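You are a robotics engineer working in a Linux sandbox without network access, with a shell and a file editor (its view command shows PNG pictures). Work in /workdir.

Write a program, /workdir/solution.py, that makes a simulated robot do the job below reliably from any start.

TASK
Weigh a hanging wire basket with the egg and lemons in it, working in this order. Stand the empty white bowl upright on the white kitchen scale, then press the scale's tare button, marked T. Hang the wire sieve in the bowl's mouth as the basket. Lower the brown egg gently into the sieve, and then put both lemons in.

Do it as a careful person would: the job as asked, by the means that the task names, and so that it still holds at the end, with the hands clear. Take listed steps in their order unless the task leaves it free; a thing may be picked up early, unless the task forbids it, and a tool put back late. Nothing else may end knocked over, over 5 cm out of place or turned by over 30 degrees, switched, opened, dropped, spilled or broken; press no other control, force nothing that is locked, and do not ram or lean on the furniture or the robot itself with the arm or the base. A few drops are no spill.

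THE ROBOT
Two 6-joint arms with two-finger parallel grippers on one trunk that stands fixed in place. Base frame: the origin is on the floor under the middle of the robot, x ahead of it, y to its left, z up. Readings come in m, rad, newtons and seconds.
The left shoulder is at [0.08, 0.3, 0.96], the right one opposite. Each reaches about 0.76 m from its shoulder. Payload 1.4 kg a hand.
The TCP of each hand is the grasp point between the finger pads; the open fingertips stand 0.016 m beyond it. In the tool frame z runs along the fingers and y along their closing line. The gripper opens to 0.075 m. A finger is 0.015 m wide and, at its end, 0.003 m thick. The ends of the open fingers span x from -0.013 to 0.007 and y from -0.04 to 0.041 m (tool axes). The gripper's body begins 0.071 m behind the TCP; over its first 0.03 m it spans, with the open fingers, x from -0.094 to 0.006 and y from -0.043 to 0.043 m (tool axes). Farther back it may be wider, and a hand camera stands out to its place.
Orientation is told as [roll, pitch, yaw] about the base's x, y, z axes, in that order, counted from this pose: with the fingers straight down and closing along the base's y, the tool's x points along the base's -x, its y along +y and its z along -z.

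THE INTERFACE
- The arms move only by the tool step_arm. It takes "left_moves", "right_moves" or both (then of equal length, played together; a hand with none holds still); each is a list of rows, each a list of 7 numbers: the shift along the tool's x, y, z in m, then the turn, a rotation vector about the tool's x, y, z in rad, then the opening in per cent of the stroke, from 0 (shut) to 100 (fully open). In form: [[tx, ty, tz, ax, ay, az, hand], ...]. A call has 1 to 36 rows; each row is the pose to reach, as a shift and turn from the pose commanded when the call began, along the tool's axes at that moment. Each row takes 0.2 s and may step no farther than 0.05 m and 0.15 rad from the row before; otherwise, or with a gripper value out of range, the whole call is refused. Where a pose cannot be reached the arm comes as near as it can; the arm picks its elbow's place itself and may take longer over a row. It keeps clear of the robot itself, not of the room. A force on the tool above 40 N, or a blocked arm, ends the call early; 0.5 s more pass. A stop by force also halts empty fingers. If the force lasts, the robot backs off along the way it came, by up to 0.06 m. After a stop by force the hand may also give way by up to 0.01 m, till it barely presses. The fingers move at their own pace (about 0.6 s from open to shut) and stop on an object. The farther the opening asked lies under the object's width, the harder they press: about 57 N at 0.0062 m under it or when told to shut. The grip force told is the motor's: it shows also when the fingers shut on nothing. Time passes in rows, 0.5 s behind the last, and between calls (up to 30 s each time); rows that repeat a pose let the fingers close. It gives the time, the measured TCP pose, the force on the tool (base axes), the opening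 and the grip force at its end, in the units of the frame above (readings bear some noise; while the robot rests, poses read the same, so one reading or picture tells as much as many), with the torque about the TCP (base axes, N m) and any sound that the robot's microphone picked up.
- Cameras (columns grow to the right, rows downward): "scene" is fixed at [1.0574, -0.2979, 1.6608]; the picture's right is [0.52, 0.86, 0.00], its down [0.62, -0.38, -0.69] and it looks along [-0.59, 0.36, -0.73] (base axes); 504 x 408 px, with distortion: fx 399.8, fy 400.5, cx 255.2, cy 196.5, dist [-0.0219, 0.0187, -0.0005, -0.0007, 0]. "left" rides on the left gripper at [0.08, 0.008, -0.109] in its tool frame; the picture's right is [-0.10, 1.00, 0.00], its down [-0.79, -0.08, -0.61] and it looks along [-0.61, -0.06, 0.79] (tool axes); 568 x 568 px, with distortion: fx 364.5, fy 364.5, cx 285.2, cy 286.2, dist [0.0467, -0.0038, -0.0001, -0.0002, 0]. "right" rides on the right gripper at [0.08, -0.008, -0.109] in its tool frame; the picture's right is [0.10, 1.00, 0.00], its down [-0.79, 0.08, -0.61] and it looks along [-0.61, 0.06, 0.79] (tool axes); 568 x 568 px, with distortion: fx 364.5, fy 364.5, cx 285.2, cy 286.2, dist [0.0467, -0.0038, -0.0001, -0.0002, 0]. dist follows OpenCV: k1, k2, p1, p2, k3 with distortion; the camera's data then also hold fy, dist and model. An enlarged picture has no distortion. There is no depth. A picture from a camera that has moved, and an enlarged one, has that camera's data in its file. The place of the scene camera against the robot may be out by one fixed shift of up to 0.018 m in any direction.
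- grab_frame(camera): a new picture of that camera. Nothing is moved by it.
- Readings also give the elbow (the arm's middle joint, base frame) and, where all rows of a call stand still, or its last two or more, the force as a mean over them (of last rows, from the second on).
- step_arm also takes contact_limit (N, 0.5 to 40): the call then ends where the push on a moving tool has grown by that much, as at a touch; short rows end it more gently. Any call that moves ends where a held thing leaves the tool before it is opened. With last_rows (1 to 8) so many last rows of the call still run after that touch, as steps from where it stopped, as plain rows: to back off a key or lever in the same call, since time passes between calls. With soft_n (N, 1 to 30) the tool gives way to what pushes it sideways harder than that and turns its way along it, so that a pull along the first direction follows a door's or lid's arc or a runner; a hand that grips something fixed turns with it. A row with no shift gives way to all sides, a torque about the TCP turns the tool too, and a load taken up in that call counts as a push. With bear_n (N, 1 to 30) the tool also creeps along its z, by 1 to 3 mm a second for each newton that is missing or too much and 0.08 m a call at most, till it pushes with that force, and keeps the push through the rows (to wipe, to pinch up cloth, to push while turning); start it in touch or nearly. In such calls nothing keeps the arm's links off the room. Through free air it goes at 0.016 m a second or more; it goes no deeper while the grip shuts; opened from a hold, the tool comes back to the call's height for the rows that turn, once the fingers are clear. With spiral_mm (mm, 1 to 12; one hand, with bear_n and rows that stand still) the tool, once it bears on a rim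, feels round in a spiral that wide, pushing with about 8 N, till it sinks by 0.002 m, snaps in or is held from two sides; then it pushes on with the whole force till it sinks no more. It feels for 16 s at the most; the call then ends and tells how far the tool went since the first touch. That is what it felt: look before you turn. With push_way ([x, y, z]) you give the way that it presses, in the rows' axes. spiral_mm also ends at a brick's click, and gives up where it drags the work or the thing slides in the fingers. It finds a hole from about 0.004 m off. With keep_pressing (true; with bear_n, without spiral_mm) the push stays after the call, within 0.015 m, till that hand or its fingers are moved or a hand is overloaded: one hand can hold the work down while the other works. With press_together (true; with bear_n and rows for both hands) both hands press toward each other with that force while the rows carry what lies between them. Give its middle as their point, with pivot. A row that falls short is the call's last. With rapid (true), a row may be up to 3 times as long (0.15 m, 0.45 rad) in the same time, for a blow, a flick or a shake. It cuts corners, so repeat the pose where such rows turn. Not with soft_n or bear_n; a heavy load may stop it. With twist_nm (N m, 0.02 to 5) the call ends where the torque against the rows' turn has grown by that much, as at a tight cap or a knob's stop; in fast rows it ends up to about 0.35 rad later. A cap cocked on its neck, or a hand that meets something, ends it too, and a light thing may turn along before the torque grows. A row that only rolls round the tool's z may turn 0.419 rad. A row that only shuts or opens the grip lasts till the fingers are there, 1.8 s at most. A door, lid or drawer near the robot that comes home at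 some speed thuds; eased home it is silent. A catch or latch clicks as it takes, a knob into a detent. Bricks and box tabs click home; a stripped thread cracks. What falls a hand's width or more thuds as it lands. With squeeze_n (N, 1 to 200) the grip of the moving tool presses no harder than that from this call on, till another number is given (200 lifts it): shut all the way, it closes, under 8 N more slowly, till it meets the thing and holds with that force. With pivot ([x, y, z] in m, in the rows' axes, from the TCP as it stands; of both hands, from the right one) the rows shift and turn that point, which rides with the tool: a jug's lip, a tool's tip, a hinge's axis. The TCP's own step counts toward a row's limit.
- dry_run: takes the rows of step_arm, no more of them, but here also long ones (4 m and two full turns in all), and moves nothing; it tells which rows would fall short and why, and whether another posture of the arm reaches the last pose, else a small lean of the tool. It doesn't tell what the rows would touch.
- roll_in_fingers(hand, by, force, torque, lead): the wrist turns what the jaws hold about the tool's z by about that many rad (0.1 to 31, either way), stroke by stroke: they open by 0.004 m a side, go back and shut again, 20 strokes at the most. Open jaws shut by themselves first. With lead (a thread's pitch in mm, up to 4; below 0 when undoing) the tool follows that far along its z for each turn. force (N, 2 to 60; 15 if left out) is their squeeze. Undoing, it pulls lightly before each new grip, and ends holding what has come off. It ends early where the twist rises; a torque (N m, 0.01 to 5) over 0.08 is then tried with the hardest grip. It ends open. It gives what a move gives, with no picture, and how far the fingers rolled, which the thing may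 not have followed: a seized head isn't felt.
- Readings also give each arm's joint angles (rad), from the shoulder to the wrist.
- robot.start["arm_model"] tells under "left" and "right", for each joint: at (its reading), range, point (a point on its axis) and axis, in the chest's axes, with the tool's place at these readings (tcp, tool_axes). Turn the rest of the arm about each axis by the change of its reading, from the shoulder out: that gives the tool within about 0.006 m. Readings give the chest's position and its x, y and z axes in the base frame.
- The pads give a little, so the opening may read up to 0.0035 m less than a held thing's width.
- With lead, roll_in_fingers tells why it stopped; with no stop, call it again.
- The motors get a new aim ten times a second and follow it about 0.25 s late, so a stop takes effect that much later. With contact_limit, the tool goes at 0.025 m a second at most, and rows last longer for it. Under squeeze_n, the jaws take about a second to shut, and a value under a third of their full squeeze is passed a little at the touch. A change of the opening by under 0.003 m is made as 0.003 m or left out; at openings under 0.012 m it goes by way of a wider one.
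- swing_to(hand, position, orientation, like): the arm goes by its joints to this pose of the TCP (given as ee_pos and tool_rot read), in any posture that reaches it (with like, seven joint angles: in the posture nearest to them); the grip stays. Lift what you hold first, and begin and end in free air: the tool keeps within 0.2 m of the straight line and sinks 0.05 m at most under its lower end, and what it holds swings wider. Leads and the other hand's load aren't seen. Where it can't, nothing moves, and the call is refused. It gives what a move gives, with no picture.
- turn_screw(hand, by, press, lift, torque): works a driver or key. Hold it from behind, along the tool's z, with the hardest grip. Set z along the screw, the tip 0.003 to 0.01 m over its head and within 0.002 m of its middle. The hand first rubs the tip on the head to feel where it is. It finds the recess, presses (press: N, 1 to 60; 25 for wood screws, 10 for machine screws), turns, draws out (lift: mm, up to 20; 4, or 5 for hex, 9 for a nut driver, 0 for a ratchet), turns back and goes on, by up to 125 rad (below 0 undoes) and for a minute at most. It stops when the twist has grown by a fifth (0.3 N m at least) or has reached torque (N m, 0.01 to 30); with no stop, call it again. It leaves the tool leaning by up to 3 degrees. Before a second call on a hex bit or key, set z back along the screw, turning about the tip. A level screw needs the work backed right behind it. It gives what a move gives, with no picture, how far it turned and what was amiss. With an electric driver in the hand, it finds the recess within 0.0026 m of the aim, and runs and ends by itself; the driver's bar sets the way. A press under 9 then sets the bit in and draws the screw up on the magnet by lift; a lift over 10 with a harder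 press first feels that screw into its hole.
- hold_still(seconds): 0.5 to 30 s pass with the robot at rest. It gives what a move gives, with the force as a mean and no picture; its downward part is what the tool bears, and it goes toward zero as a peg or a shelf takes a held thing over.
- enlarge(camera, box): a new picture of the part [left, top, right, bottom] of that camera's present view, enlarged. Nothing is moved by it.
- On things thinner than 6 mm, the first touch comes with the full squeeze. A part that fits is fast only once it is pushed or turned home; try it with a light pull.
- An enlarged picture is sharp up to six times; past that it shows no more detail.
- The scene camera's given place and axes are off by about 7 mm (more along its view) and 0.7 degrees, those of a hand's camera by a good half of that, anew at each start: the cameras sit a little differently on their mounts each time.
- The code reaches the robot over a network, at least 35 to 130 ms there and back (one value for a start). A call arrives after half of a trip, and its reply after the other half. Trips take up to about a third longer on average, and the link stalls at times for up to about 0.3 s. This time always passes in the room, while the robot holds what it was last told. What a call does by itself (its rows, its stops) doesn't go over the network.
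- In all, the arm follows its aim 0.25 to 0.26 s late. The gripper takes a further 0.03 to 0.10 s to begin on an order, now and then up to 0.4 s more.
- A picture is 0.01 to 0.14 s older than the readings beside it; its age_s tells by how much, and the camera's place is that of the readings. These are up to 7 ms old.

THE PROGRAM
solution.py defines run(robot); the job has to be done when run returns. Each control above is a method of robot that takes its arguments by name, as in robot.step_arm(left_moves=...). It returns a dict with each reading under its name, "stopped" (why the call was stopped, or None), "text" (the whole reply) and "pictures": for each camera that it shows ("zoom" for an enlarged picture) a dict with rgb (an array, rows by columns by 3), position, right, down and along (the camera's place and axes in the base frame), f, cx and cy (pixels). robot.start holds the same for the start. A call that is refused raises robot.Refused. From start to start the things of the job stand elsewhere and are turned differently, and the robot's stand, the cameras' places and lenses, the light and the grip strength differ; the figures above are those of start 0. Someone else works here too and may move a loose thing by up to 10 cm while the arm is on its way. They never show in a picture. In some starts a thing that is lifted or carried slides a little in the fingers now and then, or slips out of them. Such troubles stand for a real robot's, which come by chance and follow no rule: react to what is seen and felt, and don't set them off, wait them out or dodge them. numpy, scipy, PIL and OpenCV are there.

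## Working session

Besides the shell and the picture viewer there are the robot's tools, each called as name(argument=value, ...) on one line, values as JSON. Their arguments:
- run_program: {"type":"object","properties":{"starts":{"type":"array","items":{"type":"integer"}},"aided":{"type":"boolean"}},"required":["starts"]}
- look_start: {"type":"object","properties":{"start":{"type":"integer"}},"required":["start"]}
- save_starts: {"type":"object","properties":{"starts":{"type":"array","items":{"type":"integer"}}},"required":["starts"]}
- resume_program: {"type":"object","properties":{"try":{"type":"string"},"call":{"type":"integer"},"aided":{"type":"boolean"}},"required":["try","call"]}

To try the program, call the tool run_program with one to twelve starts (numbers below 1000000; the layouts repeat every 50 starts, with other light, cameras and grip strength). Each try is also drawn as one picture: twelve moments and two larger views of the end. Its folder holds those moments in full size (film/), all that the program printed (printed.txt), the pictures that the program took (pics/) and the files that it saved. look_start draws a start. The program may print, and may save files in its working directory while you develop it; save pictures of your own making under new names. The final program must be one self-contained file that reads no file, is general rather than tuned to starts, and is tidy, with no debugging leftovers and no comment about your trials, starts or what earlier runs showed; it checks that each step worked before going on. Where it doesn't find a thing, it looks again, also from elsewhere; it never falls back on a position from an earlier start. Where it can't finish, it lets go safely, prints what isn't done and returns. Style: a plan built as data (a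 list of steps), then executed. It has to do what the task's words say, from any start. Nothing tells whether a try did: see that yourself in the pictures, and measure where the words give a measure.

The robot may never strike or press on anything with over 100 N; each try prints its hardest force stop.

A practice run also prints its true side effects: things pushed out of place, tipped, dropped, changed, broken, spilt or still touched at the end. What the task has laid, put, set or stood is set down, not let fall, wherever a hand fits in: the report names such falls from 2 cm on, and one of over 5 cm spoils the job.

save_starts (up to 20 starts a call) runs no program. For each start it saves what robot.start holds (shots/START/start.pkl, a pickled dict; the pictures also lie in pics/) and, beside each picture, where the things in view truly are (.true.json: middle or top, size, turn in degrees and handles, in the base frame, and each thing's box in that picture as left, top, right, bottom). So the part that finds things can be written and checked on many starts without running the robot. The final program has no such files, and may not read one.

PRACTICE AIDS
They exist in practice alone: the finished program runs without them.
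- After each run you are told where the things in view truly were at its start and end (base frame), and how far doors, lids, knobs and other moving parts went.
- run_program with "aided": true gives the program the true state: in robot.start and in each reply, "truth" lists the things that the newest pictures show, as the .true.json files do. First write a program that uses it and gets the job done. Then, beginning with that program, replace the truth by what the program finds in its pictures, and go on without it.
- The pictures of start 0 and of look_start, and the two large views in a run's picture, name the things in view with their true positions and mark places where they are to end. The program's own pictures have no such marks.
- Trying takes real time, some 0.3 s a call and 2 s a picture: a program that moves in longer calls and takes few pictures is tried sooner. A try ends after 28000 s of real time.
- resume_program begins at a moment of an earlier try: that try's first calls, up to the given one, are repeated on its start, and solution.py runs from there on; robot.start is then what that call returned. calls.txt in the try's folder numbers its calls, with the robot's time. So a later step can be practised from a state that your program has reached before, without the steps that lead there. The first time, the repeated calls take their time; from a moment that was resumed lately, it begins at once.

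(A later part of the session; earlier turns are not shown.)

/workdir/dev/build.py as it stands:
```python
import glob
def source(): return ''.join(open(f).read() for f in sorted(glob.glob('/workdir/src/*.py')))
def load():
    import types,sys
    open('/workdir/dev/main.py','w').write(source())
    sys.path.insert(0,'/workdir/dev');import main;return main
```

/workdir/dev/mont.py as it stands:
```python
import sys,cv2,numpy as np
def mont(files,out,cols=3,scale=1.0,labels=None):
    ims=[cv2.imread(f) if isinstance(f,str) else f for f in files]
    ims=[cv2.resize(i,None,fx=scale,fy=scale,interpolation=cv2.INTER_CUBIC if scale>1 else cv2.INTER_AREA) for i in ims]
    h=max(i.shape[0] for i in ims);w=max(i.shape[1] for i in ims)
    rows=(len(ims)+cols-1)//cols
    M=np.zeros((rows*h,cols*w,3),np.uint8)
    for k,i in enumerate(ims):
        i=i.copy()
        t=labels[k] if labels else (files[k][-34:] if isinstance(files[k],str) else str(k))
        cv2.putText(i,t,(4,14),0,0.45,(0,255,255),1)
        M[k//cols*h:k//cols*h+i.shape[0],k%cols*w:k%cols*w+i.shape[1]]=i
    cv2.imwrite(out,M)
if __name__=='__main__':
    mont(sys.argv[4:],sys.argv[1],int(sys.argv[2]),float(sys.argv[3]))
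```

run_program(starts=[252,101,209,253,254,255,256,257], aided=true)

```text
start 252: the program ran to its end; ended at 509 s after 235 calls; force stops 0; side effects: none; picture: runs/021_start252/film.png
truly, at the start (base frame, m): cereal bowl middle [0.58, 0.16, 0.934], turned -180.0 degrees; kitchen scale pan top [0.578, -0.04, 0.918], turned -90.0 degrees; kitchen scale tare button middle [0.474, -0.095, 0.919], slid to -0.0 (shut 0.0, open 0.002); sieve middle [0.6, -0.24, 0.946], turned -180.0 degrees; egg middle [0.42, -0.19, 0.92], turned -22.0 degrees; lemon middle [0.446, 0.118, 0.928]; lemon middle [0.405, 0.223, 0.929]; top baking unit drawer middle [0.584, -0.388, 0.771], slid to 0.0 (shut 0.0, open 0.475); glass mixing bowl middle [0.5, -0.56, 0.959], turned -90.0 degrees; kitchen scale middle [0.56, -0.04, 0.909], turned -90.0 degrees; second baking unit drawer middle [0.584, -0.388, 0.629], slid to 0.0 (shut 0.0, open 0.475); biscuit dough middle [0.7, 0.3, 0.912]; left baking cupboard door middle [0.386, 0.572, 0.506], turned to 0.0 degrees (shut 0.0, open 108.0)
truly, at the end (base frame, m): cereal bowl middle [0.574, -0.044, 0.952], turned 180.0 degrees; kitchen scale tare button middle [0.474, -0.095, 0.919], slid to -0.0 (shut 0.0, open 0.002); sieve middle [0.509, -0.051, 1.01], turned -175.0 degrees; egg middle [0.599, -0.023, 0.983], turned -70.0 degrees; lemon middle [0.585, -0.072, 0.991]; lemon middle [0.544, -0.022, 1.001]; glass mixing bowl middle [0.5, -0.56, 0.959], turned -90.0 degrees; top baking unit drawer middle [0.584, -0.388, 0.771], slid to 0.0 (shut 0.0, open 0.475)
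truly, parts that move: kitchen scale tare button slides from 0 (shut) to 2 (open) mm: -0 at the start, -0 to 2 on the way, -0 at the end; top baking unit drawer slides from 0 (shut) to 475 (open) mm: 0 at the start, 0 to 0 on the way, 0 at the end; second baking unit drawer slides from 0 (shut) to 475 (open) mm: 0 at the start, 0 to 0 on the way, 0 at the end; left baking cupboard door turns from 0 (shut) to 108 (open) degrees: 0 at the start, 0 to 0 on the way, 0 at the end; right baking cupboard door turns from 0 (shut) to 108 (open) degrees: 0 at the start, 0 to 0 on the way, 0 at the end
bring the empty hands above the things
find the things
stand the bowl on the scale
press the tare button
hang the sieve in the bowl
lower the egg into the sieve
put the first lemon in
put the second lemon in
draw back and look the result over
all done

start 101: the program ran to its end; ended at 431 s after 225 calls; force stops 0; side effects: none; picture: runs/021_start101/film.png
truly, at the start (base frame, m): cereal bowl middle [0.53, 0.21, 0.934], turned -180.0 degrees; kitchen scale pan top [0.528, 0.01, 0.918], turned -90.0 degrees; kitchen scale tare button middle [0.424, -0.045, 0.919], slid to -0.0 (shut 0.0, open 0.002); sieve middle [0.55, -0.19, 0.946], turned -180.0 degrees; egg middle [0.37, -0.14, 0.92], turned -22.0 degrees; lemon middle [0.35, 0.176, 0.928]; lemon middle [0.39, 0.258, 0.929]; glass mixing bowl middle [0.45, -0.51, 0.959], turned -90.0 degrees; biscuit dough middle [0.65, 0.35, 0.912]; kitchen scale middle [0.51, 0.01, 0.909], turned -90.0 degrees; whisk middle [0.639, -0.502, 0.922], turned 62.0 degrees; top baking unit drawer middle [0.534, -0.338, 0.771], slid to 0.0 (shut 0.0, open 0.475); pastry brush middle [0.7, 0.21, 0.906], turned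 -2.0 degrees
truly, at the end (base frame, m): cereal bowl middle [0.531, 0.01, 0.952], turned 166.0 degrees; kitchen scale tare button middle [0.424, -0.045, 0.919], slid to -0.0 (shut 0.0, open 0.002); sieve middle [0.466, 0.002, 1.009], turned -174.0 degrees; egg middle [0.559, 0.026, 0.983], turned -62.0 degrees; lemon middle [0.516, 0.04, 1.0]; lemon middle [0.529, -0.021, 0.991]; glass mixing bowl middle [0.45, -0.51, 0.959], turned -90.0 degrees; biscuit dough middle [0.65, 0.35, 0.912]; whisk middle [0.639, -0.502, 0.922], turned 62.0 degrees
truly, parts that move: kitchen scale tare button slides from 0 (shut) to 2 (open) mm: -0 at the start, -0 to 2 on the way, -0 at the end; top baking unit drawer slides from 0 (shut) to 475 (open) mm: 0 at the start, 0 to 0 on the way, 0 at the end; right baking cupboard door turns from 0 (shut) to 108 (open) degrees: 0 at the start, 0 to 0 on the way, 0 at the end
find the things
stand the bowl on the scale
press the tare button
hang the sieve in the bowl
lower the egg into the sieve
put the first lemon in
put the second lemon in
draw back and look the result over
all done

start 209: the program ran to its end; ended at 478 s after 258 calls; force stops 0; side effects: none; picture: runs/021_start209/film.png
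truly, at the start (base frame, m): cereal bowl middle [0.63, 0.11, 0.934], turned -180.0 degrees; kitchen scale pan top [0.628, -0.09, 0.918], turned -90.0 degrees; kitchen scale tare button middle [0.524, -0.145, 0.919], slid to -0.0 (shut 0.0, open 0.002); sieve middle [0.65, -0.29, 0.946], turned -180.0 degrees; egg middle [0.47, -0.24, 0.92], turned -22.0 degrees; lemon middle [0.442, -0.061, 0.928]; lemon middle [0.467, 0.293, 0.929]; kitchen scale middle [0.61, -0.09, 0.909], turned -90.0 degrees; top baking unit drawer middle [0.634, -0.438, 0.771], slid to 0.0 (shut 0.0, open 0.475); glass mixing bowl middle [0.55, -0.61, 0.959], turned -90.0 degrees; second baking unit drawer middle [0.634, -0.438, 0.629], slid to 0.0 (shut 0.0, open 0.475); biscuit dough middle [0.75, 0.25, 0.912]
truly, at the end (base frame, m): cereal bowl middle [0.612, -0.092, 0.952], turned -169.0 degrees; kitchen scale tare button middle [0.524, -0.145, 0.919], slid to -0.0 (shut 0.0, open 0.002); sieve middle [0.55, -0.113, 1.008], turned -162.0 degrees; egg middle [0.644, -0.085, 0.984], turned -68.0 degrees; lemon middle [0.603, -0.062, 1.001]; lemon middle [0.61, -0.124, 0.991]; glass mixing bowl middle [0.55, -0.61, 0.959], turned -90.0 degrees
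truly, parts that move: kitchen scale tare button slides from 0 (shut) to 2 (open) mm: -0 at the start, -0 to 1.4 on the way, -0 at the end; top baking unit drawer slides from 0 (shut) to 475 (open) mm: 0 at the start, 0 to 0 on the way, 0 at the end; second baking unit drawer slides from 0 (shut) to 475 (open) mm: 0 at the start, 0 to 0 on the way, 0 at the end; right baking cupboard door turns from 0 (shut) to 108 (open) degrees: 0 at the start, 0 to 0 on the way, 0 at the end
bring the empty hands above the things
find the things
stand the bowl on the scale
press the tare button
hang the sieve in the bowl
lower the egg into the sieve
put the first lemon in
put the second lemon in
draw back and look the result over
all done

start 253: the program ran to its end; ended at 545 s after 282 calls; force stops 0; side effects: none; picture: runs/021_start253/film.png
truly, at the start (base frame, m): cereal bowl middle [0.63, 0.21, 0.934], turned -180.0 degrees; kitchen scale pan top [0.628, 0.01, 0.918], turned -90.0 degrees; kitchen scale tare button middle [0.524, -0.045, 0.919], slid to -0.0 (shut 0.0, open 0.002); sieve middle [0.65, -0.19, 0.946], turned -180.0 degrees; egg middle [0.47, -0.14, 0.92], turned -22.0 degrees; lemon middle [0.437, 0.035, 0.928]; lemon middle [0.505, 0.245, 0.929]; glass mixing bowl middle [0.55, -0.51, 0.959], turned -90.0 degrees; top baking unit drawer middle [0.634, -0.338, 0.771], slid to 0.0 (shut 0.0, open 0.475); right baking cupboard door middle [0.436, 0.184, 0.506], turned to 0.0 degrees (shut 0.0, open 108.0); second baking unit drawer middle [0.634, -0.338, 0.629], slid to 0.0 (shut 0.0, open 0.475); kitchen scale middle [0.61, 0.01, 0.909], turned -90.0 degrees; biscuit dough middle [0.75, 0.35, 0.912]
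truly, at the end (base frame, m): cereal bowl middle [0.616, 0.006, 0.952], turned 165.0 degrees; kitchen scale tare button middle [0.524, -0.045, 0.919], slid to -0.0 (shut 0.0, open 0.002); sieve middle [0.554, -0.015, 1.007], turned -161.0 degrees; egg middle [0.61, 0.041, 0.982], turned -129.0 degrees; lemon middle [0.59, -0.01, 0.988]; lemon middle [0.652, 0.009, 0.997]; glass mixing bowl middle [0.55, -0.51, 0.959], turned -90.0 degrees
truly, parts that move: kitchen scale tare button slides from 0 (shut) to 2 (open) mm: -0 at the start, -0 to 0.9 on the way, -0 at the end; top baking unit drawer slides from 0 (shut) to 475 (open) mm: 0 at the start, 0 to 0 on the way, 0 at the end; right baking cupboard door turns from 0 (shut) to 108 (open) degrees: 0 at the start, 0 to 0 on the way, 0 at the end; second baking unit drawer slides from 0 (shut) to 475 (open) mm: 0 at the start, 0 to 0 on the way, 0 at the end
bring the empty hands above the things
find the things
stand the bowl on the scale
press the tare button
hang the sieve in the bowl
FORCED DROP ('sieve', 'lift', 1.0) [ 716.2 -189.5  915.4]
setback: left the tool (forced)
bring the empty hands above the things
find the things
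hang the sieve in the bowl
lower the egg into the sieve
put the first lemon in
put the second lemon in
draw back and look the result over
all done

start 254: the program ran to its end; ended at 3810 s after 678 calls; force stops 0; side effects: none; picture: runs/021_start254/film.png
truly, at the start (base frame, m): cereal bowl middle [0.63, 0.11, 0.934], turned -180.0 degrees; kitchen scale pan top [0.628, -0.09, 0.918], turned -90.0 degrees; kitchen scale tare button middle [0.524, -0.145, 0.919], slid to -0.0 (shut 0.0, open 0.002); sieve middle [0.65, -0.29, 0.946], turned -180.0 degrees; egg middle [0.47, -0.24, 0.92], turned -22.0 degrees; lemon middle [0.438, 0.083, 0.928]; lemon middle [0.446, 0.259, 0.929]; kitchen scale middle [0.61, -0.09, 0.909], turned -90.0 degrees; top baking unit drawer middle [0.634, -0.438, 0.771], slid to 0.0 (shut 0.0, open 0.475); glass mixing bowl middle [0.55, -0.61, 0.959], turned -90.0 degrees; second baking unit drawer middle [0.634, -0.438, 0.629], slid to 0.0 (shut 0.0, open 0.475); biscuit dough middle [0.75, 0.25, 0.912]
truly, at the end (base frame, m): cereal bowl middle [0.619, -0.08, 0.952], turned -164.0 degrees; sieve middle [0.576, -0.077, 0.98], turned 174.0 degrees; egg middle [0.47, -0.24, 0.92], turned -22.0 degrees; lemon middle [0.438, 0.083, 0.928]; lemon middle [0.446, 0.259, 0.929]; glass mixing bowl middle [0.55, -0.61, 0.959], turned -90.0 degrees
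truly, parts that move: kitchen scale tare button slides from 0 (shut) to 2 (open) mm: -0 at the start, -0 to 0.6 on the way, -0 at the end; top baking unit drawer slides from 0 (shut) to 475 (open) mm: 0 at the start, 0 to 0 on the way, 0 at the end; second baking unit drawer slides from 0 (shut) to 475 (open) mm: 0 at the start, 0 to 0 on the way, 0 at the end; cooker front left knob turns from 180 (shut) to 0 (open) degrees: 180 at the start, 180 to 180 on the way, 180 at the end; cooker back left knob turns from 180 (shut) to 0 (open) degrees: 180 at the start, 180 to 180 on the way, 180 at the end
bring the empty hands above the things
find the things
stand the bowl on the scale
press the tare button
hang the sieve in the bowl
setback: the right arm stopped: stopped in row 26 (right hand): the held thing left the tool; the commanded pose is now the measured one
bring the empty hands above the things
find the things
setback: the sieve is not where it was
find the things
setback: the sieve is nowhere to be seen
find the things
setback: the sieve is nowhere to be seen
find the things
setback: the sieve is nowhere to be seen
find the things
setback: the sieve is nowhere to be seen
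find the things
setback: the sieve is nowhere to be seen
find the things
setback: the sieve is not where it was
not done: find the things; hang the sieve in the bowl; lower the egg into the sieve; put the first lemon in; put the second lemon in; draw back and look the result over

start 255: the program ran to its end; ended at 481 s after 280 calls; force stops 0; side effects: none; picture: runs/021_start255/film.png
truly, at the start (base frame, m): cereal bowl middle [0.599, 0.146, 0.934], turned -2.0 degrees; kitchen scale pan top [0.628, -0.04, 0.918], turned -90.0 degrees; kitchen scale tare button middle [0.524, -0.095, 0.919], slid to -0.0 (shut 0.0, open 0.002); sieve middle [0.65, -0.24, 0.946], turned -180.0 degrees; egg middle [0.47, -0.19, 0.92], turned -22.0 degrees; lemon middle [0.451, 0.136, 0.928]; lemon middle [0.446, 0.297, 0.929]; top baking unit drawer middle [0.634, -0.388, 0.771], slid to 0.0 (shut 0.0, open 0.475); glass mixing bowl middle [0.55, -0.56, 0.959], turned -90.0 degrees; kitchen scale middle [0.61, -0.04, 0.909], turned -90.0 degrees; second baking unit drawer middle [0.634, -0.388, 0.629], slid to 0.0 (shut 0.0, open 0.475); right baking cupboard door middle [0.436, 0.134, 0.506], turned to 0.0 degrees (shut 0.0, open 108.0); biscuit dough middle [0.75, 0.3, 0.912]
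truly, at the end (base frame, m): cereal bowl middle [0.617, -0.04, 0.952], turned -5.0 degrees; kitchen scale tare button middle [0.524, -0.095, 0.919], slid to -0.0 (shut 0.0, open 0.002); sieve middle [0.552, -0.047, 1.01], turned -175.0 degrees; egg middle [0.64, -0.017, 0.981], turned -130.0 degrees; lemon middle [0.619, -0.07, 0.99]; lemon middle [0.583, -0.024, 0.996]; glass mixing bowl middle [0.55, -0.56, 0.959], turned -90.0 degrees
truly, parts that move: kitchen scale tare button slides from 0 (shut) to 2 (open) mm: -0 at the start, -0 to 1.7 on the way, -0 at the end; top baking unit drawer slides from 0 (shut) to 475 (open) mm: 0 at the start, 0 to 0 on the way, 0 at the end; second baking unit drawer slides from 0 (shut) to 475 (open) mm: 0 at the start, 0 to 0 on the way, 0 at the end; right baking cupboard door turns from 0 (shut) to 108 (open) degrees: 0 at the start, 0 to 0 on the way, 0 at the end
bring the empty hands above the things
find the things
stand the bowl on the scale
press the tare button
hang the sieve in the bowl
lower the egg into the sieve
FORCED DROP ('egg', 'lift', 1.0) [ 474.1 -195.2  949.1]
setback: left the tool (forced)
bring the empty hands above the things
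find the things
lower the egg into the sieve
put the first lemon in
put the second lemon in
draw back and look the result over
all done

start 256: the program ran to its end; ended at 472 s after 276 calls; force stops 0; side effects: none; picture: runs/021_start256/film.png
truly, at the start (base frame, m): cereal bowl middle [0.532, 0.146, 0.934], turned -79.0 degrees; kitchen scale pan top [0.578, -0.04, 0.918], turned -90.0 degrees; kitchen scale tare button middle [0.474, -0.095, 0.919], slid to -0.0 (shut 0.0, open 0.002); sieve middle [0.6, -0.24, 0.946], turned -180.0 degrees; egg middle [0.42, -0.19, 0.92], turned -22.0 degrees; lemon middle [0.392, 0.209, 0.928]; lemon middle [0.439, 0.297, 0.929]; top baking unit drawer middle [0.584, -0.388, 0.771], slid to 0.0 (shut 0.0, open 0.475); glass mixing bowl middle [0.5, -0.56, 0.959], turned -90.0 degrees; kitchen scale middle [0.56, -0.04, 0.909], turned -90.0 degrees; second baking unit drawer middle [0.584, -0.388, 0.629], slid to 0.0 (shut 0.0, open 0.475); biscuit dough middle [0.7, 0.3, 0.912]; right baking cupboard door middle [0.386, 0.134, 0.506], turned to 0.0 degrees (shut 0.0, open 108.0)
truly, at the end (base frame, m): cereal bowl middle [0.577, -0.041, 0.952], turned -104.0 degrees; kitchen scale tare button middle [0.474, -0.095, 0.919], slid to -0.0 (shut 0.0, open 0.002); sieve middle [0.512, -0.048, 1.01], turned -174.0 degrees; egg middle [0.602, -0.023, 0.981], turned -68.0 degrees; lemon middle [0.562, -0.004, 1.002]; lemon middle [0.583, -0.068, 0.99]; glass mixing bowl middle [0.5, -0.56, 0.959], turned -90.0 degrees; top baking unit drawer middle [0.584, -0.388, 0.771], slid to 0.0 (shut 0.0, open 0.475); biscuit dough middle [0.7, 0.3, 0.912]
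truly, parts that move: kitchen scale tare button slides from 0 (shut) to 2 (open) mm: -0 at the start, -0 to 1.5 on the way, -0 at the end; top baking unit drawer slides from 0 (shut) to 475 (open) mm: 0 at the start, 0 to 0 on the way, 0 at the end; second baking unit drawer slides from 0 (shut) to 475 (open) mm: 0 at the start, 0 to 0 on the way, 0 at the end; right baking cupboard door turns from 0 (shut) to 108 (open) degrees: 0 at the start, 0 to 0 on the way, 0 at the end
bring the empty hands above the things
find the things
stand the bowl on the scale
stand the bowl on the scale
press the tare button
hang the sieve in the bowl
lower the egg into the sieve
put the first lemon in
put the second lemon in
draw back and look the result over
all done

start 257: the program ran to its end; ended at 448 s after 246 calls; force stops 0; side effects: none; picture: runs/021_start257/film.png
truly, at the start (base frame, m): cereal bowl middle [0.63, 0.21, 0.934], turned -180.0 degrees; kitchen scale pan top [0.628, 0.01, 0.918], turned -90.0 degrees; kitchen scale tare button middle [0.524, -0.045, 0.919], slid to -0.0 (shut 0.0, open 0.002); sieve middle [0.65, -0.19, 0.946], turned -180.0 degrees; egg middle [0.47, -0.14, 0.92], turned -22.0 degrees; lemon middle [0.428, 0.087, 0.928]; lemon middle [0.474, 0.236, 0.929]; glass mixing bowl middle [0.55, -0.51, 0.959], turned -90.0 degrees; top baking unit drawer middle [0.634, -0.338, 0.771], slid to 0.0 (shut 0.0, open 0.475); second baking unit drawer middle [0.634, -0.338, 0.629], slid to 0.0 (shut 0.0, open 0.475); right baking cupboard door middle [0.436, 0.184, 0.506], turned to 0.0 degrees (shut 0.0, open 108.0); kitchen scale middle [0.61, 0.01, 0.909], turned -90.0 degrees
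truly, at the end (base frame, m): cereal bowl middle [0.614, 0.012, 0.952], turned 143.0 degrees; kitchen scale tare button middle [0.524, -0.045, 0.919], slid to -0.0 (shut 0.0, open 0.002); sieve middle [0.549, 0.004, 1.009], turned -173.0 degrees; egg middle [0.647, 0.025, 0.982], turned 40.0 degrees; lemon middle [0.587, 0.028, 0.991]; lemon middle [0.627, -0.019, 0.991]; glass mixing bowl middle [0.55, -0.51, 0.959], turned -90.0 degrees
truly, parts that move: kitchen scale tare button slides from 0 (shut) to 2 (open) mm: -0 at the start, -0 to 1 on the way, -0 at the end; top baking unit drawer slides from 0 (shut) to 475 (open) mm: 0 at the start, 0 to 0 on the way, 0 at the end; second baking unit drawer slides from 0 (shut) to 475 (open) mm: 0 at the start, 0 to 0 on the way, 0 at the end; right baking cupboard door turns from 0 (shut) to 108 (open) degrees: 0 at the start, 0 to 0 on the way, 0 at the end
bring the empty hands above the things
find the things
stand the bowl on the scale
press the tare button
hang the sieve in the bowl
lower the egg into the sieve
put the first lemon in
put the second lemon in
FORCED DROP ('second lemon', 'carry', 0.9) [ 574.6    5.1 1121.2]
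setback: left the tool (forced)
bring the empty hands above the things
find the things
draw back and look the result over
all done
```

```bash
cd /workdir; grep -n "" runs/021_start254/log.txt | sed -n '/hang the sieve/,$p' | sed -e 's/\[s[0-9].*\] at/ at/' -e 's/\[[lr][0-9].*\] at/ at/' | cut -c1-190 | head -75; ls runs/021_start254 runs/021_start254/film
```

```text
98:[ 98 144.0] ##### hang the sieve in the bowl
99:[ 99 146.8]   travel right to [ 284.8 -381.8 1093.4] tilt 37 off [-0.1  2.3  0.5] 0.9 clr 70/99 F [ 0.7 -0.4  3. ] w 74.9 g 0.0
100:[101 146.8] look second lemon 1.0  at [441.9  73.7 928.7] yaw 16 tilt 0.8 err [ 3.9 -9.3  0.7]
101:[101 146.8] plan grasp sieve left 19117.4 tilt 68
102:[101 146.8] plan grasp sieve right 5.5 tilt 46
103:[102 152.6]   fingers right 52 F [-0.7  0.2 -1.6] w 52.0 g 0.1 moved [ 0.2 -1.3 -1.4]
104:[103 155.0]   travel right to [ 510.1 -299.5 1009.3] tilt 46 off [-1.1 -1.9  2. ] 0.5 clr 35/99 F [-4.5 -1.9 -2.3] w 52.0 g 0.1
105:[105 155.0] look sieve 1.0  at [ 714.5 -305.   900.3] yaw -1 tilt 6.4 err [ -3.7 -13.8   1.5]
106:[105 155.0] plan grasp sieve right 5.5 tilt 46
107:[106 158.9]   slide right by [ 27.7  -1.6 -25. ] 0deg -> off [-2.3  0.9 -1.6] 0.1 F [-4.4  0.7 -1.2] w 52.0 g 0.1
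108:[108 158.9] look sieve 0.92  at [ 714.  -305.8  900.3] yaw -1 tilt 6.5 err [ -4.3 -14.8   1.4]
109:[109 160.6]   slide right by [ 19.   -2.8 -14.6] 0deg -> off [-0.6  1.9  1.4] 0.1 F [-5.1 -0.1 -0.9] w 52.0 g 0.2
110:[110 161.6]   slide right by [ 9.3 -2.  -9.7] 0deg -> off [ 1.3 -0.9  0. ] 0.1 F [-5.7  0.3 -1.1] w 52.0 g 0.1
111:[111 162.3]   slide right by [-1.3  0.9 -0. ] 0deg -> off [ 1.2 -0.7  0.3] 0.1 F [-2.9  0.9 -0.1] w 52.0 g 0.0
112:[113 162.3] look sieve 0.94  at [ 713.6 -306.5  900.3] yaw -1 tilt 6.5 err [ -4.7 -15.4   1.3]
113:[114 165.9]   fingers right 0 F [-3.7  0.4  0.4] w 25.5 g 49.7 moved [1.1 0.8 1.2]
114:[115 167.3]   slide right by [ 0.  0. 30.] 0deg -> off [ 0.2 -1.4 -7.2] 0.8 F [-1.6 -0.5 -2.8] w 25.2 g 47.6
115:[116 168.1]   slide right by [-0.2  1.4  7.2] 1deg -> off [ 0.2 -0.1 -6.2] 0.8 F [ 1.8  0.8 -3.2] w 25.0 g 47.4
116:[118 168.1] look sieve 1.0  at [ 707.2 -304.   910.4] yaw -1 tilt 5.4 err [ -0.1 -12.8  10.9] held [-49.6  -0.7 157.3] [  -0.3 -139.5   -1.8]
117:[118 168.1] plan delivery sieve 0.1 tilt 41 rel [ 0.1  0.  36. ]
118:[119 176.6]   travel right to [ 473.4 -116.7 1142.9] tilt 44 off [-5.8 -3.2  9.7] 1.5 clr 78/-16 F [-5.7 -4.6 -7.8] w 25.0 g 47.5
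119:[122 176.6] look sieve 0.92  at [ 540.8 -113.8 1006.5] yaw 5 tilt 31.6 err [ 3.  -7.3  5.7] held [ 53.5  -1.8 154.9] [  -2.8 -102.7   -2.6]
120:[122 176.6] look bowl 1.0  at [ 613.6 -105.9  918.6] yaw 15 tilt 0.7 err [ -3.4 -17.9   0.6]
121:[122 176.6] plan delivery sieve 0.1 tilt 77 rel [-0.1 -0.  36. ]
122:[123 189.5]    !! stopped in row 26 (right hand): the held thing left the tool; the commanded pose is now the measured one [('stopped in row 26 (right hand)', 'the held thing left the to
123:[123 189.5] ##### setback: the right arm stopped: stopped in row 26 (right hand): the held thing left the tool; the commanded pose is now the measured one
124:[123 189.5] ##### bring the empty hands above the things
125:[124 191.5]   fingers right 20 F [ 0.5  0.3 -0.7] w 20.0 g 0.0 moved [ 0.1 -0.2 -0. ]
126:[125 193.2]   slide right by [-38.4  -5.4   9.8] 0deg -> off [2.2 1.6 1.1] 0.6 F [5.6 2.1 4.3] w 20.0 g 0.1
127:[126 194.8]   fingers right 75 F [2.  0.6 1. ] w 74.9 g 0.1 moved [-1.4 -0.3 -1.6]
128:[126 194.8] ##### find the things
129:[127 197.8]   travel right to [ 284.8 -381.8 1093.4] tilt 37 off [ 1.9 -1.6  0.3] 0.8 clr 66/99 F [1.9 0.6 2.3] w 74.9 g 0.0
130:[130 197.8] look sieve 0.55  at [ 603.2 -500.8  898.1] yaw 94 tilt 13.4 err [  32.2 -497.1  -43.3]
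131:[131 240.3]   travel right to [ 504.8 -553.9 1085.6] tilt 32 off [-1.6  1.2 -0.3] 0.3 clr 68/99 F [-8.2  2.  -4.8] w 74.9 g 0.0
132:[133 249.0]   travel right to [ 554.2 -569.9 1092.2] tilt 41 off [-3.3  3.1 -0.5] 0.7 clr 71/99 F [-9.6  4.2 -5.8] w 74.9 g 0.1
133:[135 263.1]   travel right to [ 582.2 -491.8 1095.5] tilt 41 off [ 3.4 -3.  -4.7] 0.5 clr 45/99 F [-0.7 -0.3  0.1] w 74.9 g 0.1
134:[138 263.1] look sieve 0.33  at [610. -78. 900.] yaw 42 tilt 6.5 err [-16.3 -47.1 -32.9]
135:[140 263.1] look sieve 0.5  at [734.  -10.  910.6] yaw 5 tilt 21.5 err [ 80.2  60.2 -41.6]
136:[142 298.3]   travel right to [ 555.4  -96.1 1088.6] tilt 37 off [ 2.5 -0.8 -2.6] 0.5 clr 54/99 F [ 0.9  0.6 -1.4] w 74.9 g 0.1
137:[145 298.3] look sieve 0.27  at [641.6 -51.9 954.6] yaw 48 tilt 0.7 err [ 22.9 -20.7  29. ]
138:[146 310.7]   travel right to [ 397.6 -325.9 1075.4] tilt 15 off [ 1.2 -0.3  3.4] 0.7 clr 76/99 F [5.2 1.3 3.9] w 74.9 g 0.0
139:[149 310.7] look sieve 0.16  at [ 556. -204.  900.] yaw -147 tilt 6.5 err [ 37.6 -90.3 -32.9]
140:[151 310.7] look sieve 0.16  at [ 553.6 -140.   954.6] yaw 30 tilt 0.7 err [-76.9 -93.8  29. ]
141:[152 359.4]   travel right to [ 552.5 -305.6 1083.3] tilt 28 off [-4.7  1.1  2.8] 0.3 clr 94/99 F [-11.4   2.9  -8.3] w 74.9 g 0.1
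142:[155 359.4] look sieve 0.64  at [ 610.7 -504.6  899.7] yaw 89 tilt 12.0 err [  30.  -499.7  -39.6]
143:[156 400.8]   travel right to [ 538.2 -503.1 1086.6] tilt 32 off [-0.4  3.1  3.4] 0.2 clr 67/99 F [ 5.1 -1.9  3.8] w 74.9 g 0.0
144:[158 414.7]   travel right to [ 457.2 -623.8 1084. ] tilt 31 off [  1.6  -1.6 -10.7] 0.9 clr 51/99 F [-2.3  2.1 -3.8] w 74.9 g 0.1
145:[160 429.1]   travel right to [ 440.  -517.4 1090. ] tilt 22 off [ 2.7 -2.5 -0.4] 0.7 clr 58/99 F [ 4.3 -2.   2. ] w 74.9 g 0.1
146:[163 429.1] look sieve 0.61  at [ 607.1 -495.5  904.1] yaw 95 tilt 13.5 err [  35.5 -491.8  -37.4]
147:[164 453.3]   travel right to [ 509.8 -563.8 1085.5] tilt 32 off [-6.1  1.3  6.2] 1.1 clr 63/99 F [-4.8  1.  -1.9] w 74.9 g 0.1
148:[166 468.5]   travel right to [ 391.1  -21.9 1079.3] tilt 20 off [-2.8  0.7 -6.3] 1.2 clr 82/99 F [5.1 3.2 3.3] w 74.9 g 0.2
149:[169 468.5] look sieve 0.11  at [498. -40. 904.] yaw 135 tilt 14.0 err [-25.8 -15.2 -38.2]
150:[171 468.5] look sieve 0.14  at [581.3 -88.5 954.6] yaw -17 tilt 0.8 err [-54.1   7.9  29.1]
151:[173 468.5] look sieve 0.71  at [968.7  86.6 898.8] yaw -2 tilt 7.6 err [325.3 170.5 -33.3]
152:[174 520.9]   travel right to [ 284.8 -381.8 1093.4] tilt 37 off [-3.3  1.5  4.9] 0.7 clr 80/99 F [1.5 1.5 2.9] w 74.9 g 0.1
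153:[175 526.2]   travel left to [ 683.1  203.3 1096. ] tilt 55 off [-1.9  2.8  3.2] 0.4 clr 92/99 F [2.9 0.1 2.1] w 74.9 g 0.1
154:[176 526.2] find sieve  at [936.  194.9 896.3] yaw 113 tilt 7.1 err [385.4 208.1 -37.1]
155:[177 541.1]   travel left to [ 663.8  169.1 1092.9] tilt 54 off [  2.7  -3.6 -11.9] 1.0 clr 94/99 F [-1.8 -0.3 -1.8] w 74.9 g 0.1
156:[179 541.1] look sieve 0.4  at [936.  194.9 896.3] yaw 113 tilt 7.1 err [385.4 208.1 -37.1]
157:[179 541.1] ##### setback: the sieve is not where it was
158:[179 541.1] ##### find the things
159:[180 560.0]   travel left to [ 284.8  381.8 1093.4] tilt 37 off [ 3.  -1.1  3.1] 1.4 clr 94/99 F [2.5 0.6 3.7] w 74.9 g 0.1
160:[183 560.0] look sieve 0.65  at [ 612.  -499.   902.3] yaw 87 tilt 13.3 err [  30.6 -495.   -38.9]
161:[184 603.2]   travel right to [ 528.1 -506.  1087.8] tilt 32 off [-1.1 -0.5  4.4] 1.3 clr 57/99 F [-6.   2.9 -5.6] w 74.9 g 0.0
162:[186 617.4]   travel right to [ 445.2 -641.4 1088.6] tilt 31 off [ 2.1  1.5 -1.7] 0.7 clr 46/99 F [-5.8  5.1 -5.7] w 74.9 g 0.1
163:[188 632.3]   travel right to [ 428.8 -526.  1090.1] tilt 22 off [-0.  -4.1 -6.2] 0.8 clr 71/99 F [ 6.2 -4.6  5.1] w 74.9 g 0.1
164:[191 632.3] look sieve 0.38  at [734.   -4.  910.6] yaw 7 tilt 21.5 err [ 80.5  62.8 -41.6]
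165:[193 632.3] look sieve 0.49  at [526.  152.  910.6] yaw 10 tilt 21.5 err [-126.9  215.4  -41.6]
166:[194 661.5]   travel right to [ 284.8 -381.8 1093.4] tilt 37 off [-2.5  2.7  2. ] 0.4 clr 48/99 F [1.3 0.1 3.5] w 74.9 g 0.0
167:[195 664.4]   travel left to [ 382.9  140.1 1080.8] tilt 21 off [-4.   0.6 -1.7] 0.4 clr 56/99 F [-4.7  0.6 -4.2] w 74.9 g 0.0
168:[198 664.4] look sieve 0.31  at [432.  -62.  910.6] yaw -155 tilt 21.5 err [-73.2  48.  -41.6]
169:[199 681.7]   travel left to [ 284.8  381.8 1093.4] tilt 37 off [ 2.2 -1.2  2.4] 0.3 clr 52/99 F [ 0.1 -1.9  0.3] w 74.9 g 0.0
170:[200 686.8]   travel right to [ 401.4 -263.5 1075.6] tilt 15 off [ 0.4 -0.9  0.8] 0.7 clr 52/99 F [ 0.5 -0.2  0.9] w 74.9 g 0.1
171:[203 686.8] look sieve 0.26  at [ 388. -232.  900.] yaw -170 tilt 6.5 err [-120.8 -143.1  -32.9]
172:[205 686.8] look sieve 0.13  at [ 590.  -230.   910.6] yaw -85 tilt 21.5 err [  7.2 -75.2 -41.6]
runs/021_start254:
calls.txt
end.png
film
film.png
log.txt
pics
printed.txt
shots.pkl
solution.py

runs/021_start254/film:
00_0s.png
01_49s.png
02_127s.png
03_390s.png
04_671s.png
05_1016s.png
06_1389s.png
07_1849s.png
08_2410s.png
09_2913s.png
10_3439s.png
11_3810s.png
```

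View /workdir/runs/021_start254/film.png

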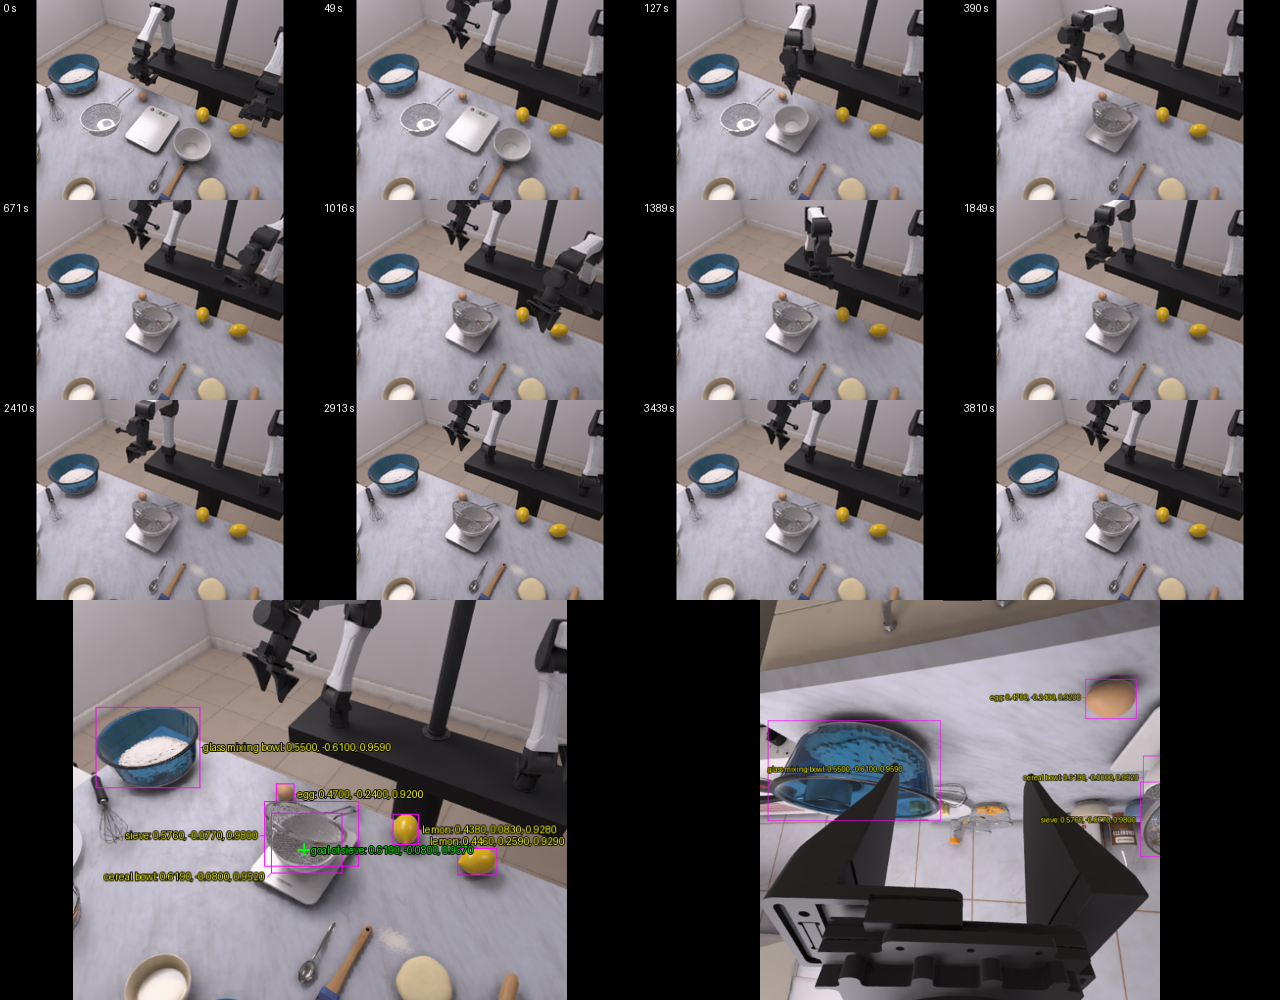

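```bash
cd /workdir && sed -n 122p runs/021_start254/log.txt; for f in runs/0{1,2}*_start*/log.txt; do g=$(grep -A1 "fingers right 0 F\|fingers left 0 F" $f | grep " w 2[0-9]\.[0-9] g" | grep fingers | head -1 | sed 's/.* w /w /; s/ moved.*//'); h=$(grep "look sieve.*held" $f | sed 's/.*held \[\([^]]*\)\] \[\([^]]*\)\]/\2/' | awk '{printf "%s ", $2}'); s=$(grep -c "left the tool;" $f); echo "$(dirname $f | sed 's/runs.//') $g | $h | $s"; done 2>/dev/null | tail -75; cd dev; python3 shots.py 021_start254 3 1 120 121 122 143 144 167
```

```text
[123 189.5]    !! stopped in row 26 (right hand): the held thing left the tool; the commanded pose is now the measured one [('stopped in row 26 (right hand)', 'the held thing left the tool; the commanded pose is now the measured one')]
010_start1 w 25.4 g 52.9 | -145.1 -145.1 -145.2  | 0
010_start2 w 25.2 g 57.6 | -145.2 -144.9 -143.9  | 0
011_start0 w 25.6 g 55.7 | -139.3 -139.1 -139.3  | 0
011_start1 w 25.4 g 53.2 | -143.7 -144.5 -145.  | 0
011_start3 w 25.5 g 51.5 | -139.6 -139.1 -139.2  | 0
012_start10 w 25.4 g 54.5 | -144.9 -144.8 -145.  | 0
012_start2 w 25.2 g 56.8 | -145.1 -144.8 -144.  | 0
012_start4 w 25.5 g 50.5 | -145.2 -143.5 -143.9  | 0
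012_start5  |  | 0
012_start6 w 25.6 g 50.2 | -145.1 -145.1 -145.  | 0
012_start7 w 25.4 g 55.9 | -134. -134. -133.9  | 0
012_start8  |  | 0
012_start9 w 25.5 g 49.7 | -147.9 -147.6 -147.5  | 0
013_start11 w 25.5 g 50.4 | -136.6 -136.6 -129.5  | 0
013_start12 w 25.4 g 53.6 | -133.5 -133.7 -133.4  | 0
013_start13 w 25.6 g 57.2 | -146.4 -146.8 -146.6  | 0
013_start14 w 25.4 g 51.5 | -143.9 -144. -144.1  | 0
013_start15 w 25.5 g 58.3 | -148.1 -148.1 -147.9  | 0
013_start16 w 25.4 g 55.7 | -136.8 -136.7 -136.9  | 0
013_start5 w 25.5 g 58.8 | -139.3 -139.4 -139.4  | 0
013_start8 w 25.5 g 50.5 | -144.7 -144.6 -144.4  | 0
014_start17 w 25.5 g 57.0 | -127.8  | 0
014_start18 w 25.7 g 49.9 | -129.6 -129.5 -129.4  | 0
014_start19  |  | 0
014_start50 w 25.5 g 56.3 | -130.3 -130.7 -130.2  | 0
014_start51 w 25.5 g 51.9 | -135. -117.4 -117.3 -117.3  | 0
014_start52  |  | 0
014_start53 w 25.5 g 51.7 |  | 0
014_start54 w 25.3 g 50.2 | -137. -136.9 -136.7  | 0
015_start104 w 25.6 g 49.8 | -140.5 -140.2 -140.5  | 0
015_start17 w 25.5 g 56.8 | -132.8 -142.2 -142.2 -142.4  | 0
015_start19 w 25.6 g 50.4 | -139.6 -139.6 -139.5  | 0
015_start52 w 25.5 g 57.9 | -140.8 -138.2 -138.1  | 0
015_start53 w 25.5 g 51.0 | -146. -145.9 -146.2  | 0
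015_start56 w 25.5 g 50.2 | -140.9 -141. -140.8  | 0
016_start100 w 25.5 g 55.6 | -136.2 -136.5 -136.4  | 0
016_start101 w 25.4 g 52.4 | -138. -144.8 -145.4 -146.  | 2
016_start103 w 25.5 g 51.2 | -135.5 -135.8 -135.4  | 0
016_start105 w 25.5 g 58.8 | -136. -136.1 -131.4  | 0
016_start107 w 25.5 g 54.6 | -128.3 -128.2 -128.1  | 0
016_start109  |  | 0
016_start110 w 25.5 g 53.1 | -140.3 -140.5 -140.3  | 0
016_start112 w 25.4 g 54.8 | -128.8 -127.8 -127.2  | 0
016_start113 w 25.5 g 56.6 | -142.2 -142.1 -142.3  | 0
016_start115 w 25.6 g 58.4 | -142.2 -138.6 -138.5  | 0
016_start116 w 25.5 g 55.4 | -144.8 -145.3 -145.1  | 0
016_start118 w 25.6 g 50.1 | -135.1 -135. -134.9  | 0
018_start101 w 25.4 g 52.5 | -140.7 -135.7 -135.6  | 0
018_start109 w 25.6 g 47.2 | -142.4 -142. -142.2  | 0
018_start17 w 25.5 g 57.7 | -133.1 -133.2 -133.1  | 0
018_start205 w 25.5 g 58.6 | -136.4 -131.8 -131.7  | 0
018_start207 w 25.4 g 54.9 | -133.3 -133.3 -133.1  | 0
018_start209  |  | 0
018_start210 w 25.5 g 53.5 | -141. -141.7 -141.6  | 0
018_start218 w 25.5 g 49.9 | -135.7 -135.7 -135.4  | 0
020_start101 w 25.4 g 52.7 | -138.2 -138.3 -137.9  | 0
020_start203 w 25.4 g 50.7 | -136.3 -136.2 -136.2  | 0
020_start209 w 25.7 g 49.0 | -142.2 -141.8 -141.8  | 0
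020_start212 w 25.5 g 54.6 | -131.5 -131.4 -131.2  | 0
020_start252 w 25.5 g 57.4 | -139.2 -139.3 -139.  | 0
020_start262 w 25.5 g 54.6 | -145.9 -145.8 -145.8  | 0
020_start266 w 25.6 g 56.1 | -134.8 -135.2 -134.7  | 0
020_start268 w 25.4 g 51.0 | -134.6 -134.6 -134.5  | 0
021_start101 w 25.4 g 53.8 | -139.1 -139. -139.  | 0
021_start209 w 25.5 g 48.9 | -142.2 -142.2 -126.7  | 0
021_start252 w 25.5 g 55.4 | -139.6 -136.3 -136.  | 0
021_start253 w 25.5 g 50.7 | -145.2 -144.4 -144.4  | 0
021_start254 w 25.5 g 49.7 | -139.5 -102.7  | 2
021_start255 w 25.5 g 58.5 | -135.8 -135.8 -135.8  | 0
021_start256 w 25.4 g 49.9 | -138.9 -138.8 -138.8  | 0
021_start257 w 25.4 g 54.6 | -132.3 -132.2 -131.8  | 0
```

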